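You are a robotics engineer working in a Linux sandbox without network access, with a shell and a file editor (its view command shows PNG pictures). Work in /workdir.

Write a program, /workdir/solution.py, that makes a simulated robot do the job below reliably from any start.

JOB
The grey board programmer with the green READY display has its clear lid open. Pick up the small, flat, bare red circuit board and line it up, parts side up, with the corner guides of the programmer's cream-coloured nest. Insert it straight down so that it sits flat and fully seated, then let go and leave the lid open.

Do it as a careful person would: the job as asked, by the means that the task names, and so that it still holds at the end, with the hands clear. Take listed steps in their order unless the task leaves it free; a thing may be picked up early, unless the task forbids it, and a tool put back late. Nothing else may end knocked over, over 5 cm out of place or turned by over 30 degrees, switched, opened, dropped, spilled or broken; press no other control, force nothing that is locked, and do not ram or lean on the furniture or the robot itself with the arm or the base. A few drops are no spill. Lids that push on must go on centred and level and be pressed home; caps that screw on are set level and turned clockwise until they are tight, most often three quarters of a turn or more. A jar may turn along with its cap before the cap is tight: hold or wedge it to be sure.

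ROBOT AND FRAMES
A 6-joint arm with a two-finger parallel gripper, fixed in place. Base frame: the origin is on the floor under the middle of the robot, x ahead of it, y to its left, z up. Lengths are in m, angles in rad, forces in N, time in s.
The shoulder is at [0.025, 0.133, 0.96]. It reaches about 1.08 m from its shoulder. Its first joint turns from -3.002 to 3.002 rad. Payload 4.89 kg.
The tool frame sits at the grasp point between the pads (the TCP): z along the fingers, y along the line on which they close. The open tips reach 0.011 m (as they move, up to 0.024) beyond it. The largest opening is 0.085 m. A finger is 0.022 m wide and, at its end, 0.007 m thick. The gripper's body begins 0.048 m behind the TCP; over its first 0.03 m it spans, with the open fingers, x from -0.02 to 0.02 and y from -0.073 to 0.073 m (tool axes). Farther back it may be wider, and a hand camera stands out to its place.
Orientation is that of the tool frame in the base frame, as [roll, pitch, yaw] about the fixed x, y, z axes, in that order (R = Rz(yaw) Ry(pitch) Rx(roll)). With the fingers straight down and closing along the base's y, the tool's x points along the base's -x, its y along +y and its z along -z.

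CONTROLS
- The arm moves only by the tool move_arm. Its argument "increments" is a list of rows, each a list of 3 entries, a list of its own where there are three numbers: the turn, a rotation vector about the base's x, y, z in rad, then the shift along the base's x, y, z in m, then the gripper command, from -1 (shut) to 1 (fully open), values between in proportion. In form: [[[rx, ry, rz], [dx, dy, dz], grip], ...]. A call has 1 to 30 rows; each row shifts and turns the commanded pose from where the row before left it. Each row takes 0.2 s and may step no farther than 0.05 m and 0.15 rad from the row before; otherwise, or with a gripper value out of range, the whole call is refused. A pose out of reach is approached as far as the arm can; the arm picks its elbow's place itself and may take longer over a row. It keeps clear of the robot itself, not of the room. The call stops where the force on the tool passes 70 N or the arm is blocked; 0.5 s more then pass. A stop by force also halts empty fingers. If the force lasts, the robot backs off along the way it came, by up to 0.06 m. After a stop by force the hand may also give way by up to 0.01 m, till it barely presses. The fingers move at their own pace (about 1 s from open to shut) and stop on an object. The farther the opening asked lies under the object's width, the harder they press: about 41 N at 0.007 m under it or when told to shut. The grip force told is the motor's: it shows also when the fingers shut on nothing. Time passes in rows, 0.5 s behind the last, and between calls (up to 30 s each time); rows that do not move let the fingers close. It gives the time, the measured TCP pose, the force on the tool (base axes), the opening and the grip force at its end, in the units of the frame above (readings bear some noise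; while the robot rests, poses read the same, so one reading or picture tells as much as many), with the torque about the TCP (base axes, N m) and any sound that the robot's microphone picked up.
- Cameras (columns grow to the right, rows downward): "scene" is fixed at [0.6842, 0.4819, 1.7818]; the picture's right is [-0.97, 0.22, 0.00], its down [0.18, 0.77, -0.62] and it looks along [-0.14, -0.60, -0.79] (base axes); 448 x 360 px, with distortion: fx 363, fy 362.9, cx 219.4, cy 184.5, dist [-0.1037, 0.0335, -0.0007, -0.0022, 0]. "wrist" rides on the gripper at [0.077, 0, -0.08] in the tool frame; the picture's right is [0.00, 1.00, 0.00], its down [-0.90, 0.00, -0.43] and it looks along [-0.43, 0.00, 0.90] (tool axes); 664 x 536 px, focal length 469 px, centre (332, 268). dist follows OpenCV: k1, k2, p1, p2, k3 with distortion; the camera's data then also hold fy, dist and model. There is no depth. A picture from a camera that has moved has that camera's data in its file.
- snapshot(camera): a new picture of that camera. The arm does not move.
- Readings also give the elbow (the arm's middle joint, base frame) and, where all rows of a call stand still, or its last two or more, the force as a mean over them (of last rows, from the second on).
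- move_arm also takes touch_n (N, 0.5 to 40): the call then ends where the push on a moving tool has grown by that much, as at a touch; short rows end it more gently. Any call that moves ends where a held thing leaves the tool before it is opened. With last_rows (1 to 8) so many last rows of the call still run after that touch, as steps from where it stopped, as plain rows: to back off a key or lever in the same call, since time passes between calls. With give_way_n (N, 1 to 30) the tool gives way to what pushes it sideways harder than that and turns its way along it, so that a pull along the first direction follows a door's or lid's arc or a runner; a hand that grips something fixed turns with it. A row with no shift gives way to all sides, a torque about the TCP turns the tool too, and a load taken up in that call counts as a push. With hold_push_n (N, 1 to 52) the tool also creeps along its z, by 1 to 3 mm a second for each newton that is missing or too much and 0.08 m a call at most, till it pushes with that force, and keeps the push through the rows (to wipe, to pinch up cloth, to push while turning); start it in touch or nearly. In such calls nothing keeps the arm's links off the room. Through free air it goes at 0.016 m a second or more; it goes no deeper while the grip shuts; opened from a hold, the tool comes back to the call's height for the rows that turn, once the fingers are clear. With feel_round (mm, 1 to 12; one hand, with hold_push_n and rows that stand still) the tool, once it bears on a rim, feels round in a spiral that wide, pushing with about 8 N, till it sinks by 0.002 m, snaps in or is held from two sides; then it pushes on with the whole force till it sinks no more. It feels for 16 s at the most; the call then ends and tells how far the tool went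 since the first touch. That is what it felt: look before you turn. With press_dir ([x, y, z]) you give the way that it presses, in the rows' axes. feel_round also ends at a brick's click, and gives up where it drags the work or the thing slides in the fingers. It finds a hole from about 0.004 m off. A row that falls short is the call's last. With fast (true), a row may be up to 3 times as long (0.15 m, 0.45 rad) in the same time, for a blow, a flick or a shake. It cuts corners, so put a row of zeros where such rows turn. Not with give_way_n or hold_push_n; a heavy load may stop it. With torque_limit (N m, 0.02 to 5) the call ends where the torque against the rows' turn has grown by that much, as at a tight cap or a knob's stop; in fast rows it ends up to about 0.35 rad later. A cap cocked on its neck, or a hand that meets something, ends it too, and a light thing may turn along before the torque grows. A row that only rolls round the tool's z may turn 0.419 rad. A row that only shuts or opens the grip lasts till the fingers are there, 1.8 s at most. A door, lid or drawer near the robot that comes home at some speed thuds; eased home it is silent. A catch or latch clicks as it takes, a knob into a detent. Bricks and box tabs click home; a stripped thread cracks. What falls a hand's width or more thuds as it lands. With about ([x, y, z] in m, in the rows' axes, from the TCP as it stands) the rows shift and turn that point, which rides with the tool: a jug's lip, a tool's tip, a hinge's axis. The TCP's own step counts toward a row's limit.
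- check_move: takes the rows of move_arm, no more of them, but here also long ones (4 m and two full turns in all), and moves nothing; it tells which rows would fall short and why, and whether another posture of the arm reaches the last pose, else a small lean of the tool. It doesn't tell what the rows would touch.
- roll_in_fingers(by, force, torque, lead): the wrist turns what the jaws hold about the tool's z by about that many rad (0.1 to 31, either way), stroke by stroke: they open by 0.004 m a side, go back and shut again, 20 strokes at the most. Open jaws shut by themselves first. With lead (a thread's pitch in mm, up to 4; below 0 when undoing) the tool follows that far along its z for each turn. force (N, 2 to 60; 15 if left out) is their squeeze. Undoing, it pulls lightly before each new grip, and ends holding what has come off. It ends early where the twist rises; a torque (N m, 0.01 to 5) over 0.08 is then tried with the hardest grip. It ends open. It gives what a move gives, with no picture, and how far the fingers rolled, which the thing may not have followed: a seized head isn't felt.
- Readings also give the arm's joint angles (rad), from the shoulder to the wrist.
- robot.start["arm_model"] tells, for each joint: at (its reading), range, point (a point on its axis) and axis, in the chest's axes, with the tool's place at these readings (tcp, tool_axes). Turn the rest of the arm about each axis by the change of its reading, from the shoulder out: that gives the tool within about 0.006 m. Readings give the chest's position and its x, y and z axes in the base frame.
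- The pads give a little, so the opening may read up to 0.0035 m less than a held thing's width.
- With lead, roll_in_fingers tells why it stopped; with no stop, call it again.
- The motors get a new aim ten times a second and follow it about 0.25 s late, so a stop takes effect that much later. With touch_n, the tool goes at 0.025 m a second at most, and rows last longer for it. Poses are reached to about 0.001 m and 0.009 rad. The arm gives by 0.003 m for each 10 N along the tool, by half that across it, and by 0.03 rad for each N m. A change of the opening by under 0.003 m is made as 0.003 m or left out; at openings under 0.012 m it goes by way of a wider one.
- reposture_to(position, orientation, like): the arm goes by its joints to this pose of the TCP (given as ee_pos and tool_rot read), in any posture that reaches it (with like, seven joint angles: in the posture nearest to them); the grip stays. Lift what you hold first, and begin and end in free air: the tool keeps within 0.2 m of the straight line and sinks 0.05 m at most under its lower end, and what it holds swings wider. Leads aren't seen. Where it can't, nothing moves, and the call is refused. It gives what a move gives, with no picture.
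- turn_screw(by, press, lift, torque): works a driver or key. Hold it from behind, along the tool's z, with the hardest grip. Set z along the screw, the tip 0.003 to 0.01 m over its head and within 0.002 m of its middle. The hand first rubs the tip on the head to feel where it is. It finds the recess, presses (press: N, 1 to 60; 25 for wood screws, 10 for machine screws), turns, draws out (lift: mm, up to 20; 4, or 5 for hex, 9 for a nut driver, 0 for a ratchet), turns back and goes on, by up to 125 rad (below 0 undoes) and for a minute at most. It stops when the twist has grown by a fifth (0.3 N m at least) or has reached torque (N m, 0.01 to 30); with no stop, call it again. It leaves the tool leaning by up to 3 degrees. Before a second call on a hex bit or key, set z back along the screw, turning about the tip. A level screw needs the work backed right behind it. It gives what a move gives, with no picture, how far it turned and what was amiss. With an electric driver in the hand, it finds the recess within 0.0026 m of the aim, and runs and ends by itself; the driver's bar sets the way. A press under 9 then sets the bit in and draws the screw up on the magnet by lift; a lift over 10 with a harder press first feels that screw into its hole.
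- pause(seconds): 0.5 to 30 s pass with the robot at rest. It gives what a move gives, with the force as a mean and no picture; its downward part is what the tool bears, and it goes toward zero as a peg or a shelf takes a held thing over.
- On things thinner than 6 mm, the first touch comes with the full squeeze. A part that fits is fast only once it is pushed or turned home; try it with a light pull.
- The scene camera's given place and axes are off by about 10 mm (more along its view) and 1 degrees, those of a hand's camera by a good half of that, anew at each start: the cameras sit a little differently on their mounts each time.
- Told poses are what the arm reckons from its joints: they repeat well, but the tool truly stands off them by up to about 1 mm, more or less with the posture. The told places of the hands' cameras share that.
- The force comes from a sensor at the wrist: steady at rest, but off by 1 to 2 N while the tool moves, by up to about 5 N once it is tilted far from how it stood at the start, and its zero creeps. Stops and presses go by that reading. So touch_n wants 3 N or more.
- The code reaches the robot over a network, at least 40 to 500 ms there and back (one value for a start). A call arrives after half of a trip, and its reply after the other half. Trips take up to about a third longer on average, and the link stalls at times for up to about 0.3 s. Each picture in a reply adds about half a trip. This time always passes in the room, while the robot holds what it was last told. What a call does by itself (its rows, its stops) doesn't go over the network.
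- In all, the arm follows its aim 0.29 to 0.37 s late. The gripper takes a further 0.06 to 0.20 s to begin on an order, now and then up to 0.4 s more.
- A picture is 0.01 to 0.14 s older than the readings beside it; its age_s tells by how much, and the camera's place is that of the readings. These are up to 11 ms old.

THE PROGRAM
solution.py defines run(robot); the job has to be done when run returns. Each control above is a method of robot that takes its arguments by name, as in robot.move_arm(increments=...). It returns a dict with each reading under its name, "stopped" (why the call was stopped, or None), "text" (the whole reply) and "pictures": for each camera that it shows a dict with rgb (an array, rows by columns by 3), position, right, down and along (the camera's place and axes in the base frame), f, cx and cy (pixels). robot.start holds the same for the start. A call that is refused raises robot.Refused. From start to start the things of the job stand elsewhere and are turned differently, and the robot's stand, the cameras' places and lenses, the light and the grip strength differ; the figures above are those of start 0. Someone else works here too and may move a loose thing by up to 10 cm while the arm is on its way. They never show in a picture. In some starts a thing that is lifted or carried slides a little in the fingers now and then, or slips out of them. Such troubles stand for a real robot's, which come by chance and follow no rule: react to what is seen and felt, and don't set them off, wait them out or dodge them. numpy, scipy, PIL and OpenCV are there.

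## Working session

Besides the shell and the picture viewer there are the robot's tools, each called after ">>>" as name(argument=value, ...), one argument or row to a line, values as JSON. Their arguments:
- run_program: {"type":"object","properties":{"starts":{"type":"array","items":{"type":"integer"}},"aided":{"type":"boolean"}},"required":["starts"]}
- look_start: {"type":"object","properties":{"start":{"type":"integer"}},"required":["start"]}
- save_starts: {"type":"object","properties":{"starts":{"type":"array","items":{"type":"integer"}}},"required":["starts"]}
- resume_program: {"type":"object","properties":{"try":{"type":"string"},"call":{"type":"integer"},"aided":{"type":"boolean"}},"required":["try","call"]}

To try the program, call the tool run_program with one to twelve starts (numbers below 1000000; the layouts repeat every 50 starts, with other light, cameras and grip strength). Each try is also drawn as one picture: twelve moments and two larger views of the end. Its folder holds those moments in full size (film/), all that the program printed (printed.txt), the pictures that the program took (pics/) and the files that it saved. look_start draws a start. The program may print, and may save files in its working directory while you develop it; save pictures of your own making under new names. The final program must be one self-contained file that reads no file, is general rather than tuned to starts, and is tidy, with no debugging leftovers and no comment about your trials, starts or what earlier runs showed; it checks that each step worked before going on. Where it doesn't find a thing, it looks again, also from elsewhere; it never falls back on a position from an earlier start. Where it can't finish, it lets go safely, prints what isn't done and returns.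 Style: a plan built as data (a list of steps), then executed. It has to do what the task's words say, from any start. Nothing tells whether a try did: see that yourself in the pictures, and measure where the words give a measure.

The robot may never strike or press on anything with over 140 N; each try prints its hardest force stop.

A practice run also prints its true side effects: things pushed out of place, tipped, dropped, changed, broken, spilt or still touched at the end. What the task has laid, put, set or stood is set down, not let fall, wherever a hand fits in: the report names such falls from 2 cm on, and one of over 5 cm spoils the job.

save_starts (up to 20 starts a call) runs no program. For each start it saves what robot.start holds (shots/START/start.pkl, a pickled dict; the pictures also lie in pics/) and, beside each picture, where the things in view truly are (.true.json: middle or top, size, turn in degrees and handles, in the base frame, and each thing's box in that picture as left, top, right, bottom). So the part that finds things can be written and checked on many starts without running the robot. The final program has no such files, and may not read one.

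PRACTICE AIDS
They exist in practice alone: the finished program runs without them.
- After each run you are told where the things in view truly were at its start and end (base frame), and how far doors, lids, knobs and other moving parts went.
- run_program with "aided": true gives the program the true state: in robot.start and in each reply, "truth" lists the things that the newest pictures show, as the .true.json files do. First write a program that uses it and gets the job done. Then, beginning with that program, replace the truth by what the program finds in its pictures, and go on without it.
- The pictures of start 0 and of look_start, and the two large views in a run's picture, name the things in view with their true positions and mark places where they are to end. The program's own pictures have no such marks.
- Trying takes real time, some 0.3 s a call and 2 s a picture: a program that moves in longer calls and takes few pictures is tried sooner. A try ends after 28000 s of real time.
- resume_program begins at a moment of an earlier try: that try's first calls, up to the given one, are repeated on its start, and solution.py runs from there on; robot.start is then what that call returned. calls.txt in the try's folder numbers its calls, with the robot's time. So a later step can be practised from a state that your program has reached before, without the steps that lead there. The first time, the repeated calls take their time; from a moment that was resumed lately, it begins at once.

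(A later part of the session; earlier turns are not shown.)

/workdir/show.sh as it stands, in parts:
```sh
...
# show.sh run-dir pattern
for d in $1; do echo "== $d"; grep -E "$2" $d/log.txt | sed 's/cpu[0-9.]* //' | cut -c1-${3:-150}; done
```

View /workdir/runs/037_start204/film.png

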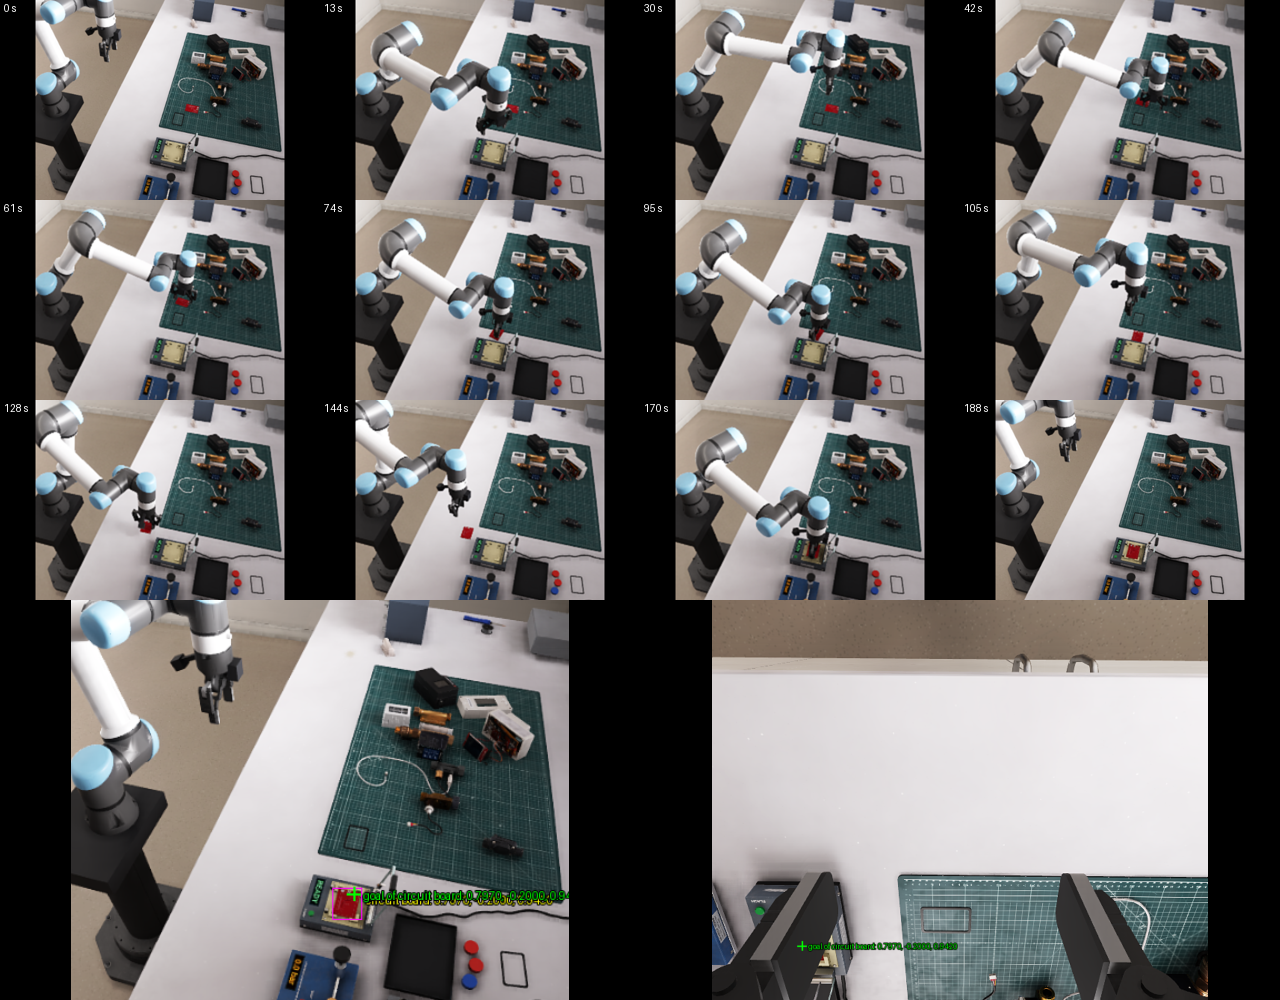

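```bash
cd /workdir && grep -E "FAILED|find_board|choose_pinch|choose_spot|STOP" runs/037_start204/log.txt | sed 's/cpu[0-9.]* //' | cut -c1-150; for d in runs/037_start*; do echo $d $(grep measure_gap $d/log.txt | tail -1 | sed 's/cpu[0-9.]* //' | cut -c1-110); done
```

```text
30s find_board up [-306.    42.3  -39.6] r[ -0.1  -0.1 -91. ] nest [ 798.4 -200.5] 
30s choose_pinch q/slide/lean (0, 0, 0.0, 0) way 3
42s follow_board FAILED the board isn't where it was | tool [839.2 104.9 930.2] w 0.0772
42s pinch_board FAILED the board isn't where it was | tool [839.2 104.9 930.2] w 0.0772
50s find_board up [-338.4  -15.   -39.6] r[ -0.1  -0.1 -99.2] nest [ 798.4 -200.5] 
50s choose_pinch q/slide/lean (0, 0, 0.0, 0) way 3
   STOP stopped in row 14: the held thing left the tool; the commanded pose is now the measured one [0.7976, -0.0874, 0.9645]
80s find_board up [-129.7   -7.7  -39.6] r[  0.1   3.7 -17.4] nest [ 798.4 -200.5] 
80s choose_pinch q/slide/lean (0, 0, 0.0, 0) way 3
   STOP stopped in row 3: the held thing left the tool; the commanded pose is now the measured one [0.7987, -0.0898, 0.9645]
104s find_board up [-109.5    0.7  -41.8] r[-0.3 -0.  -1.5] nest [ 798.4 -200.5] 
104s choose_pinch q/slide/lean (1, 0, 0.0, 0) way 3
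123s check_grip_fits FAILED this grip doesn't fit the nest, so the board is laid down for a new one | tool [798.2 -89.9 930.8] w 0.0507
123s choose_spot [-100. -150.  -42.] r[0. 0. 0.] tool tilt 0 way 3
144s find_board up [ -96.9 -148.   -41.9] r[-0.  -0.1  0.1] nest [ 798.4 -200.5] 
144s choose_pinch q/slide/lean (0, 0, 0.0, 0) way 3
runs/037_start200 74s measure_gap [-0. 0.1 0.9] r[ 0. 0.2 -0.2] F [-0.1, -1.1, 2.5] z 0.9581
runs/037_start201 88s measure_gap [ 0. -0.1 0.7] r[-0. -0.1 0.3] F [-0.8, 0.2, 2.5] z 0.9586
runs/037_start202 85s measure_gap [-0. -0.3 1.2] r[-0.1 -0.1 0. ] F [-0.9, 0.2, 3.0] z 0.9591
runs/037_start203 61s measure_gap [ 0.1 -0. 1.5] r[-0.2 -0.3 -0.2] F [-0.1, 0.1, 3.1] z 0.9592
runs/037_start204 176s measure_gap [0.1 0. 0.8] r[ 0. -0. 0.1] F [-0.3, 0.2, 2.5] z 0.9585
runs/037_start205 116s measure_gap [-0. -0.2 0.7] r[-0.1 -0.2 0.3] F [-0.1, 0.1, 2.6] z 0.9597
runs/037_start206 109s measure_gap [-0.2 -0.1 1.2] r[-0.2 -0.1 -0.1] F [0.1, 0.8, 0.7] z 0.9598
runs/037_start207 110s measure_gap [-0.3 -0.1 0.8] r[ 0.1 -0.1 -0. ] F [0.5, -0.1, 3.1] z 0.9585
runs/037_start208 82s measure_gap [-0.2 -0. 0.9] r[-0. -0. -0.1] F [-0.3, 0.2, 3.2] z 0.9586
runs/037_start209 95s measure_gap [-0.1 -0.2 0.7] r[-0.1 0. -0.2] F [0.5, -0.1, 2.3] z 0.9578
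runs/037_start210 74s measure_gap [-0.3 -0. 2. ] r[-0. -0.2 -0.2] F [-0.4, 0.0, 4.5] z 0.9599
runs/037_start211 116s measure_gap [0.1 0. 0.7] r[ 0. -0.1 0.1] F [0.1, -0.1, 3.1] z 0.9587
```

>>> run_program(
  starts=[212,213,214,215,216,217,218,219,220,221,222,223],
)

```text
start 212: the program ran to its end; ended at 87 s after 66 calls; force stops 0; side effects: none; picture: runs/038_start212/film.png
truly, at the start (base frame, m): circuit board middle [0.852, -0.012, 0.906], turned -34.0 degrees; programmer's nest top [0.747, -0.25, 0.942], turned -90.0 degrees; flash button middle [0.677, -0.293, 0.943], slid to -0.0 (shut 0.0, open 0.002); board programmer middle [0.735, -0.25, 0.927], turned -90.0 degrees; programmer lid middle [0.82, -0.25, 1.008], turned to 105.0 degrees (shut 0.0, open 105.0); display lens middle [0.73, -0.03, 0.904], turned -90.0 degrees; hand pump plunger middle [0.766, -0.41, 1.022], slid to -0.0 (shut 0.0, open 0.035); air proof tester middle [0.73, -0.45, 0.942], turned -90.0 degrees
truly, at the end (base frame, m): circuit board middle [0.747, -0.25, 0.945], turned -90.0 degrees; programmer's nest top [0.747, -0.25, 0.942], turned -90.0 degrees; flash button middle [0.677, -0.293, 0.943], slid to -0.0 (shut 0.0, open 0.002); board programmer middle [0.735, -0.25, 0.927], turned -90.0 degrees; programmer lid middle [0.82, -0.25, 1.008], turned to 105.0 degrees (shut 0.0, open 105.0); display lens middle [0.73, -0.03, 0.904], turned -90.0 degrees; hand pump plunger middle [0.766, -0.41, 1.022], slid to -0.0 (shut 0.0, open 0.035); air proof tester middle [0.73, -0.45, 0.942], turned -90.0 degrees
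truly, parts that move: flash button slides from 0 (shut) to 2 (open) mm: -0 at the start, -0 to -0 on the way, -0 at the end; programmer lid turns from 0 (shut) to 105 (open) degrees: 105 at the start, 105 to 105 on the way, 105 at the end; hand pump plunger slides from 0 (shut) to 35 (open) mm: -0 at the start, -0 to -0 on the way, -0 at the end; red vent tap turns from 0 (shut) to 90 (open) degrees: 90 at the start, 90 to 90 on the way, 90 at the end; ribbed union nut turns from 0 (shut) to 360 (open) degrees: -0 at the start, -0 to -0 on the way, -0 at the end; board test button slides from 0 (shut) to 0 (open) mm: -0 at the start, -0 to -0 on the way, -0 at the end
The board is seated in the nest and the hand is clear.

start 213: the program ran to its end; ended at 117 s after 90 calls; force stops 0; side effects: none; picture: runs/038_start213/film.png
truly, at the start (base frame, m): circuit board middle [0.835, 0.111, 0.906], turned -104.0 degrees; programmer's nest top [0.797, -0.25, 0.942], turned -90.0 degrees
truly, at the end (base frame, m): circuit board middle [0.797, -0.25, 0.945], turned -90.0 degrees; programmer's nest top [0.797, -0.25, 0.942], turned -90.0 degrees
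truly, parts that move: programmer lid turns from 0 (shut) to 105 (open) degrees: 105 at the start, 105 to 105 on the way, 105 at the end; flash button slides from 0 (shut) to 2 (open) mm: -0 at the start, -0 to -0 on the way, -0 at the end; hand pump plunger slides from 0 (shut) to 35 (open) mm: -0 at the start, -0 to -0 on the way, -0 at the end; red vent tap turns from 0 (shut) to 90 (open) degrees: 90 at the start, 90 to 90 on the way, 90 at the end; ribbed union nut turns from 0 (shut) to 360 (open) degrees: 0 at the start, 0 to 0 on the way, 0 at the end; meter power button slides from 0 (shut) to 1 (open) mm: -0 at the start, -0 to -0 on the way, -0 at the end; board test button slides from 0 (shut) to 0 (open) mm: -0 at the start, -0 to -0 on the way, -0 at the end; grey union nut turns from 0 (shut) to 360 (open) degrees: 0 at the start, 0 to 0 on the way, 0 at the end
carry the board to the programmer: stopped in row 11: the held thing left the tool
The board is seated in the nest and the hand is clear.

start 214: the program ran to its end; ended at 138 s after 86 calls; force stops 0; side effects: none; picture: runs/038_start214/film.png
truly, at the start (base frame, m): circuit board middle [0.89, -0.049, 0.906], turned 74.0 degrees; programmer's nest top [0.747, -0.25, 0.942], turned -90.0 degrees
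truly, at the end (base frame, m): circuit board middle [0.747, -0.25, 0.945], turned -90.0 degrees; programmer's nest top [0.747, -0.25, 0.942], turned -90.0 degrees
truly, parts that move: programmer lid turns from 0 (shut) to 105 (open) degrees: 105 at the start, 105 to 105 on the way, 105 at the end; hand pump plunger slides from 0 (shut) to 35 (open) mm: -0 at the start, -0 to -0 on the way, -0 at the end; red vent tap turns from 0 (shut) to 90 (open) degrees: 90 at the start, 90 to 90 on the way, 90 at the end; flash button slides from 0 (shut) to 2 (open) mm: -0 at the start, -0 to -0 on the way, -0 at the end; ribbed union nut turns from 0 (shut) to 360 (open) degrees: -0 at the start, -0 to -0 on the way, -0 at the end; board test button slides from 0 (shut) to 0 (open) mm: -0 at the start, -0 to -0 on the way, -0 at the end
check the grip: this grip doesn't fit the nest, so the board is laid down for a new one
empty the hand: stopped in row 23: the held thing left the tool
The board is seated in the nest and the hand is clear.

start 215: the program ran to its end; ended at 264 s after 195 calls; force stops 0; side effects: none; picture: runs/038_start215/film.png
truly, at the start (base frame, m): circuit board middle [0.967, 0.03, 0.906], turned -103.0 degrees; programmer's nest top [0.797, -0.2, 0.942], turned -90.0 degrees; flash button middle [0.727, -0.243, 0.943], slid to -0.0 (shut 0.0, open 0.002); hand pump plunger middle [0.816, -0.36, 1.022], slid to -0.0 (shut 0.0, open 0.035); red vent tap middle [0.772, -0.442, 0.953], turned to 90.0 degrees (shut 0.0, open 90.0)
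truly, at the end (base frame, m): circuit board middle [0.797, -0.2, 0.945], turned -90.0 degrees; programmer's nest top [0.797, -0.2, 0.942], turned -90.0 degrees; flash button middle [0.727, -0.243, 0.943], slid to -0.0 (shut 0.0, open 0.002); hand pump plunger middle [0.816, -0.36, 1.022], slid to -0.0 (shut 0.0, open 0.035); red vent tap middle [0.772, -0.442, 0.953], turned to 90.0 degrees (shut 0.0, open 90.0)
truly, parts that move: flash button slides from 0 (shut) to 2 (open) mm: -0 at the start, -0 to -0 on the way, -0 at the end; hand pump plunger slides from 0 (shut) to 35 (open) mm: -0 at the start, -0 to -0 on the way, -0 at the end; red vent tap turns from 0 (shut) to 90 (open) degrees: 90 at the start, 90 to 90 on the way, 90 at the end; programmer lid turns from 0 (shut) to 105 (open) degrees: 105 at the start, 105 to 105 on the way, 105 at the end; ribbed union nut turns from 0 (shut) to 360 (open) degrees: -0 at the start, -0 to -0 on the way, -0 at the end; board test button slides from 0 (shut) to 0 (open) mm: -0 at the start, -0 to -0 on the way, -0 at the end
check the grip: this grip doesn't fit the nest, so the board is laid down for a new one
carry it over the nest: stopped in row 10: the held thing left the tool
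check the grip: this grip doesn't fit the nest, so the board is laid down for a new one
carry the board to the programmer: stopped in row 8: the held thing left the tool
check the grip: this grip doesn't fit the nest, so the board is laid down for a new one
The board is seated in the nest and the hand is clear.

start 216: the program ran to its end; ended at 92 s after 82 calls; force stops 0; side effects: none; picture: runs/038_start216/film.png
truly, at the start (base frame, m): circuit board middle [0.859, 0.086, 0.906], turned -168.0 degrees; programmer's nest top [0.847, -0.25, 0.942], turned -90.0 degrees
truly, at the end (base frame, m): circuit board middle [0.847, -0.25, 0.945], turned -90.0 degrees; programmer's nest top [0.847, -0.25, 0.942], turned -90.0 degrees
truly, parts that move: programmer lid turns from 0 (shut) to 105 (open) degrees: 105 at the start, 105 to 105 on the way, 105 at the end; flash button slides from 0 (shut) to 2 (open) mm: -0 at the start, -0 to -0 on the way, -0 at the end; hand pump plunger slides from 0 (shut) to 35 (open) mm: -0 at the start, -0 to -0 on the way, -0 at the end; red vent tap turns from 0 (shut) to 90 (open) degrees: 90 at the start, 90 to 90 on the way, 90 at the end; ribbed union nut turns from 0 (shut) to 360 (open) degrees: -0 at the start, -0 to -0 on the way, -0 at the end; board test button slides from 0 (shut) to 0 (open) mm: -0 at the start, -0 to -0 on the way, -0 at the end; grey union nut turns from 0 (shut) to 360 (open) degrees: 0 at the start, 0 to 0 on the way, 0 at the end
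pinch the board: the board isn't where it was
The board is seated in the nest and the hand is clear.

start 217: the program ran to its end; ended at 209 s after 180 calls; force stops 0; side effects: none; picture: runs/038_start217/film.png
truly, at the start (base frame, m): circuit board middle [0.771, -0.007, 0.906], turned 170.0 degrees; programmer's nest top [0.797, -0.3, 0.942], turned -90.0 degrees
truly, at the end (base frame, m): circuit board middle [0.797, -0.3, 0.945], turned -90.0 degrees; programmer's nest top [0.797, -0.3, 0.942], turned -90.0 degrees
truly, parts that move: programmer lid turns from 0 (shut) to 105 (open) degrees: 105 at the start, 105 to 105 on the way, 105 at the end; flash button slides from 0 (shut) to 2 (open) mm: -0 at the start, -0 to -0 on the way, -0 at the end; hand pump plunger slides from 0 (shut) to 35 (open) mm: -0 at the start, -0 to -0 on the way, -0 at the end; red vent tap turns from 0 (shut) to 90 (open) degrees: 90 at the start, 90 to 90 on the way, 90 at the end; ribbed union nut turns from 0 (shut) to 360 (open) degrees: -0 at the start, -0 to -0 on the way, -0 at the end; meter power button slides from 0 (shut) to 1 (open) mm: -0 at the start, -0 to -0 on the way, -0 at the end; board test button slides from 0 (shut) to 0 (open) mm: -0 at the start, -0 to -0 on the way, -0 at the end
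carry the board to the programmer: stopped in row 6: the held thing left the tool
check the grip: this grip doesn't fit the nest, so the board is laid down for a new one
empty the hand: stopped in row 6: the held thing left the tool
pinch the board: the board isn't seen in the fingers
pinch the board: the board isn't where it was
carry the board to the programmer: stopped in row 7: the held thing left the tool
The board is seated in the nest and the hand is clear.

start 218: the program ran to its end; ended at 102 s after 68 calls; force stops 0; side effects: none; picture: runs/038_start218/film.png
truly, at the start (base frame, m): circuit board middle [0.764, 0.101, 0.906], turned -124.0 degrees; programmer's nest top [0.797, -0.25, 0.942], turned -90.0 degrees; probe lead plug middle [0.82, 0.221, 0.905], turned 76.0 degrees; printed meter cover middle [0.815, 0.473, 0.928], turned 2.0 degrees
truly, at the end (base frame, m): circuit board middle [0.797, -0.25, 0.945], turned -90.0 degrees; programmer's nest top [0.797, -0.25, 0.942], turned -90.0 degrees; probe lead plug middle [0.82, 0.221, 0.905], turned 76.0 degrees; printed meter cover middle [0.815, 0.473, 0.928], turned 2.0 degrees; white probe lead middle [0.846, 0.235, 0.905]; brass check valve middle [0.855, 0.4, 0.925], turned 94.0 degrees
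truly, parts that move: programmer lid turns from 0 (shut) to 105 (open) degrees: 105 at the start, 105 to 105 on the way, 105 at the end; hand pump plunger slides from 0 (shut) to 35 (open) mm: -0 at the start, -0 to -0 on the way, -0 at the end; flash button slides from 0 (shut) to 2 (open) mm: -0 at the start, -0 to -0 on the way, -0 at the end; red vent tap turns from 0 (shut) to 90 (open) degrees: 90 at the start, 90 to 90 on the way, 90 at the end; ribbed union nut turns from 0 (shut) to 360 (open) degrees: -0 at the start, -0 to -0 on the way, -0 at the end; board test button slides from 0 (shut) to 0 (open) mm: -0 at the start, -0 to -0 on the way, -0 at the end; grey union nut turns from 0 (shut) to 360 (open) degrees: 0 at the start, 0 to 0 on the way, 0 at the end
The board is seated in the nest and the hand is clear.

start 219: the program ran to its end; ended at 147 s after 106 calls; force stops 0; side effects: none; picture: runs/038_start219/film.png
truly, at the start (base frame, m): circuit board middle [0.972, 0.024, 0.906], turned 67.0 degrees; programmer's nest top [0.797, -0.2, 0.942], turned -90.0 degrees; flash button middle [0.727, -0.243, 0.943], slid to -0.0 (shut 0.0, open 0.002); hand pump plunger middle [0.816, -0.36, 1.022], slid to -0.0 (shut 0.0, open 0.035); board programmer middle [0.785, -0.2, 0.927], turned -90.0 degrees; programmer lid middle [0.87, -0.2, 1.008], turned to 105.0 degrees (shut 0.0, open 105.0); air proof tester middle [0.78, -0.4, 0.942], turned -90.0 degrees; brass port plug middle [0.816, -0.434, 0.96], turned -90.0 degrees
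truly, at the end (base frame, m): circuit board middle [0.797, -0.2, 0.945], turned -90.0 degrees; programmer's nest top [0.797, -0.2, 0.942], turned -90.0 degrees; flash button middle [0.727, -0.243, 0.943], slid to -0.0 (shut 0.0, open 0.002); hand pump plunger middle [0.816, -0.36, 1.022], slid to -0.0 (shut 0.0, open 0.035); board programmer middle [0.785, -0.2, 0.927], turned -90.0 degrees; programmer lid middle [0.87, -0.2, 1.008], turned to 105.0 degrees (shut 0.0, open 105.0); air proof tester middle [0.78, -0.4, 0.942], turned -90.0 degrees; brass port plug middle [0.816, -0.434, 0.96], turned -90.0 degrees
truly, parts that move: flash button slides from 0 (shut) to 2 (open) mm: -0 at the start, -0 to -0 on the way, -0 at the end; hand pump plunger slides from 0 (shut) to 35 (open) mm: -0 at the start, -0 to -0 on the way, -0 at the end; programmer lid turns from 0 (shut) to 105 (open) degrees: 105 at the start, 105 to 105 on the way, 105 at the end; red vent tap turns from 0 (shut) to 90 (open) degrees: 90 at the start, 90 to 90 on the way, 90 at the end; ribbed union nut turns from 0 (shut) to 360 (open) degrees: -0 at the start, -0 to -0 on the way, -0 at the end; board test button slides from 0 (shut) to 0 (open) mm: -0 at the start, -0 to -0 on the way, -0 at the end
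pinch the board: the board isn't where it was
check the grip: this grip doesn't fit the nest, so the board is laid down for a new one
The board is seated in the nest and the hand is clear.

start 220: the program ran to its end; ended at 79 s after 63 calls; force stops 0; side effects: none; picture: runs/038_start220/film.png
truly, at the start (base frame, m): circuit board middle [0.931, -0.071, 0.906], turned 154.0 degrees; programmer's nest top [0.797, -0.3, 0.942], turned -90.0 degrees
truly, at the end (base frame, m): circuit board middle [0.797, -0.3, 0.945], turned -90.0 degrees; programmer's nest top [0.797, -0.3, 0.942], turned -90.0 degrees
truly, parts that move: programmer lid turns from 0 (shut) to 105 (open) degrees: 105 at the start, 105 to 105 on the way, 105 at the end; hand pump plunger slides from 0 (shut) to 35 (open) mm: -0 at the start, -0 to -0 on the way, -0 at the end; red vent tap turns from 0 (shut) to 90 (open) degrees: 90 at the start, 90 to 90 on the way, 90 at the end; flash button slides from 0 (shut) to 2 (open) mm: -0 at the start, -0 to -0 on the way, -0 at the end; ribbed union nut turns from 0 (shut) to 360 (open) degrees: -0 at the start, -0 to -0 on the way, -0 at the end; board test button slides from 0 (shut) to 0 (open) mm: -0 at the start, -0 to -0 on the way, -0 at the end
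The board is seated in the nest and the hand is clear.

start 221: the program ran to its end; ended at 90 s after 83 calls; force stops 0; side effects: none; picture: runs/038_start221/film.png
truly, at the start (base frame, m): circuit board middle [0.85, -0.043, 0.906], turned -177.0 degrees; programmer's nest top [0.797, -0.3, 0.942], turned -90.0 degrees; display lens middle [0.78, -0.08, 0.904], turned -90.0 degrees; probe lead plug middle [0.82, 0.171, 0.905], turned 76.0 degrees; white probe lead middle [0.845, 0.185, 0.905]
truly, at the end (base frame, m): circuit board middle [0.797, -0.3, 0.945], turned -90.0 degrees; programmer's nest top [0.797, -0.3, 0.942], turned -90.0 degrees; display lens middle [0.78, -0.08, 0.904], turned -90.0 degrees; probe lead plug middle [0.82, 0.171, 0.905], turned 76.0 degrees; white probe lead middle [0.845, 0.185, 0.905]
truly, parts that move: programmer lid turns from 0 (shut) to 105 (open) degrees: 105 at the start, 105 to 105 on the way, 105 at the end; flash button slides from 0 (shut) to 2 (open) mm: -0 at the start, -0 to -0 on the way, -0 at the end; hand pump plunger slides from 0 (shut) to 35 (open) mm: -0 at the start, -0 to -0 on the way, -0 at the end; red vent tap turns from 0 (shut) to 90 (open) degrees: 90 at the start, 90 to 90 on the way, 90 at the end; ribbed union nut turns from 0 (shut) to 360 (open) degrees: -0 at the start, -0 to -0 on the way, -0 at the end; board test button slides from 0 (shut) to 0 (open) mm: -0 at the start, -0 to -0 on the way, -0 at the end
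pinch the board: the board isn't where it was
The board is seated in the nest and the hand is clear.

start 222: the program ran to its end; ended at 111 s after 92 calls; force stops 0; side effects: none; picture: runs/038_start222/film.png
truly, at the start (base frame, m): circuit board middle [1.011, 0.034, 0.906], turned 175.0 degrees; programmer's nest top [0.697, -0.35, 0.942], turned -90.0 degrees; flash button middle [0.627, -0.393, 0.943], slid to -0.0 (shut 0.0, open 0.002)
truly, at the end (base frame, m): circuit board middle [0.697, -0.35, 0.945], turned -90.0 degrees; programmer's nest top [0.697, -0.35, 0.942], turned -90.0 degrees; flash button middle [0.627, -0.393, 0.943], slid to -0.0 (shut 0.0, open 0.002)
truly, parts that move: flash button slides from 0 (shut) to 2 (open) mm: -0 at the start, -0 to -0 on the way, -0 at the end; programmer lid turns from 0 (shut) to 105 (open) degrees: 105 at the start, 105 to 105 on the way, 105 at the end; hand pump plunger slides from 0 (shut) to 35 (open) mm: -0 at the start, -0 to -0 on the way, -0 at the end; red vent tap turns from 0 (shut) to 90 (open) degrees: 90 at the start, 90 to 90 on the way, 90 at the end; ribbed union nut turns from 0 (shut) to 360 (open) degrees: -0 at the start, -0 to -0 on the way, -0 at the end; grey union nut turns from 0 (shut) to 360 (open) degrees: 0 at the start, 0 to 0 on the way, 0 at the end; meter power button slides from 0 (shut) to 1 (open) mm: -0 at the start, -0 to -0 on the way, -0 at the end; board test button slides from 0 (shut) to 0 (open) mm: -0 at the start, -0 to -0 on the way, -0 at the end
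check the grip: this grip doesn't fit the nest, so the board is laid down for a new one
The board is seated in the nest and the hand is clear.

start 223: the program ran to its end; ended at 86 s after 67 calls; force stops 0; side effects: none; picture: runs/038_start223/film.png
truly, at the start (base frame, m): circuit board middle [0.835, 0.01, 0.906], turned 135.0 degrees; programmer's nest top [0.847, -0.3, 0.942], turned -90.0 degrees; display lens middle [0.83, -0.08, 0.904], turned -90.0 degrees; probe lead plug middle [0.87, 0.171, 0.905], turned 76.0 degrees; white probe lead middle [0.895, 0.185, 0.905]
truly, at the end (base frame, m): circuit board middle [0.847, -0.3, 0.945], turned -90.0 degrees; programmer's nest top [0.847, -0.3, 0.942], turned -90.0 degrees; display lens middle [0.83, -0.08, 0.904], turned -90.0 degrees; probe lead plug middle [0.87, 0.171, 0.905], turned 76.0 degrees; white probe lead middle [0.895, 0.185, 0.905]
truly, parts that move: programmer lid turns from 0 (shut) to 105 (open) degrees: 105 at the start, 105 to 105 on the way, 105 at the end; flash button slides from 0 (shut) to 2 (open) mm: -0 at the start, -0 to -0 on the way, -0 at the end; hand pump plunger slides from 0 (shut) to 35 (open) mm: -0 at the start, -0 to -0 on the way, -0 at the end; red vent tap turns from 0 (shut) to 90 (open) degrees: 90 at the start, 90 to 90 on the way, 90 at the end; ribbed union nut turns from 0 (shut) to 360 (open) degrees: -0 at the start, -0 to -0 on the way, -0 at the end; meter power button slides from 0 (shut) to 1 (open) mm: -0 at the start, -0 to -0 on the way, -0 at the end; board test button slides from 0 (shut) to 0 (open) mm: -0 at the start, -0 to -0 on the way, -0 at the end; grey union nut turns from 0 (shut) to 360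 (open) degrees: 0 at the start, 0 to 0 on the way, 0 at the end
The board is seated in the nest and the hand is clear.
```

```bash
cd /workdir && grep -E "FAILED|find_board|choose_pinch|choose_spot|STOP|check_hold" runs/038_start217/log.txt | sed 's/cpu[0-9.]* //' | cut -c1-130; grep -B4 "check_hold FAILED" runs/038_start217/log.txt | cut -c1-130; ls runs/038_start217/pics | wc -l; cat zoom.py tile.py | head -40
```

```text
30s find_board up [-293.2  -26.1  -39.6] r[  -0.2   -0.1 -100. ] nest [ 798.9 -300.4] 
30s choose_pinch q/slide/lean (0, 0, 0.0, 0) way 3
50s check_hold [ 0.3 -0.   0.2] r[-0.3  0.1  0.1] w 0.0695 g 19.7
   STOP stopped in row 6: the held thing left the tool; the commanded pose is now the measured one [0.7809, -0.0775, 0.9649]
60s find_board up [-248.5  -22.8  -38.2] r[ -0.3  -0.  -79. ] nest [ 798.9 -300.4] 
60s choose_pinch q/slide/lean (1, 0, 0.0, 0) way 3
75s check_hold [ 0.4  0.6 -4.7] r[ -2.3  -1.5 -89.3] w 0.0513 g 20.5
75s check_grip_fits FAILED this grip doesn't fit the nest, so the board is laid down for a new one | tool [776.2 -51.4 936. ] w 0.
75s choose_spot [-100. -150.  -42.] r[0. 0. 0.] tool tilt 2 way 3
   STOP stopped in row 6: the held thing left the tool; the commanded pose is now the measured one [0.714, -0.1248, 0.9695]
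79s lay_down FAILED stopped in row 6: the held thing left the tool | tool [ 714.  -124.8  969.5] w 0.0436
86s find_board up [-201.3  -61.3  -39.2] r[  0.9   2.3 -54.8] nest [ 798.9 -300.4] 
86s choose_pinch q/slide/lean (0, -18, -0.14, 0) way 3
103s check_hold FAILED the board isn't seen in the fingers | tool [719.9 -80.1 930.1] w 0.0695
103s pinch_board FAILED the board isn't seen in the fingers | tool [719.9 -80.1 930.1] w 0.0695
103s choose_spot [-175. -175.  -42.] r[0. 0. 0.] tool tilt 8 way 3
121s find_board up [-170.  -175.7  -42. ] r[-0.1 -0.   0.8] nest [ 798.9 -300.4] 
121s choose_pinch q/slide/lean (0, 0, 0.0, 0) way 3
130s follow_board FAILED the board isn't where it was | tool [ 623.6 -130.3  927.3] w 0.0777
130s pinch_board FAILED the board isn't where it was | tool [ 623.6 -130.3  927.3] w 0.0777
138s find_board up [-113.8 -230.4  -41.9] r[ -0.1  -0.  -15.2] nest [ 798.9 -300.4] 
138s choose_pinch q/slide/lean (0, 0, 0.0, 0) way 3
155s check_hold [ 0.3 -0.6  0.1] r[-0.5  0.   0.1] w 0.0695 g 20.0
   STOP stopped in row 7: the held thing left the tool; the commanded pose is now the measured one [0.6916, -0.1891, 0.965]
166s find_board up [-110.3 -158.8  -41.9] r[ -0.1  -0.  -10.2] nest [ 798.9 -300.4] 
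166s choose_pinch q/slide/lean (0, 0, 0.0, 0) way 3
183s check_hold [0.4 0.3 0.2] r[-0.1  0.2  0.1] w 0.0693 g 20.0
187s check_hold [0.3 0.3 0.1] r[-0.1  0.2  0.1] w 0.0693 g 20.3
190s check_hold [0.3 0.3 0.1] r[-0.1  0.2  0.1] w 0.0693 g 19.8
192s check_hold [0.3 0.3 0.1] r[-0.1  0.2  0.1] w 0.0693 g 19.9
197s check_hold [0.3 0.3 0.2] r[-0.1  0.2  0.1] w 0.0695 g 20.5
   pic 18
96s follow_board cpu0.1 [ 736.7 -100.3  904.8] yaw -144.8 tilt 2.6 
   feel [  0.5   0.4 -15.4] touched True went [ -0.7   0.3 -13.8] z 0.9184
   pic 19
103s check_hold FAILED the board isn't seen in the fingers | tool [719.9 -80.1 930.1] w 0.0695
80
import sys,cv2,numpy as np
f,x0,y0,x1,y1,k,out=sys.argv[1],*map(int,sys.argv[2:7]),sys.argv[7]
a=cv2.imread(f)[y0:y1,x0:x1]
a=cv2.resize(a,None,fx=k,fy=k,interpolation=cv2.INTER_CUBIC)
cv2.imwrite(out,a)
import sys,cv2,numpy as np
out=sys.argv[1]; cols=int(sys.argv[2]); fs=sys.argv[3:]
ims=[cv2.imread(f) for f in fs]
h,w=ims[0].shape[:2]
ims=[cv2.putText(cv2.resize(i,(w,h)),f[-34:],(4,14),0,.45,(0,255,255),1) for i,f in zip(ims,fs)]
while len(ims)%cols: ims.append(np.zeros_like(ims[0]))
cv2.imwrite(out,np.vstack([np.hstack(ims[i:i+cols]) for i in range(0,len(ims),cols)]))
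```

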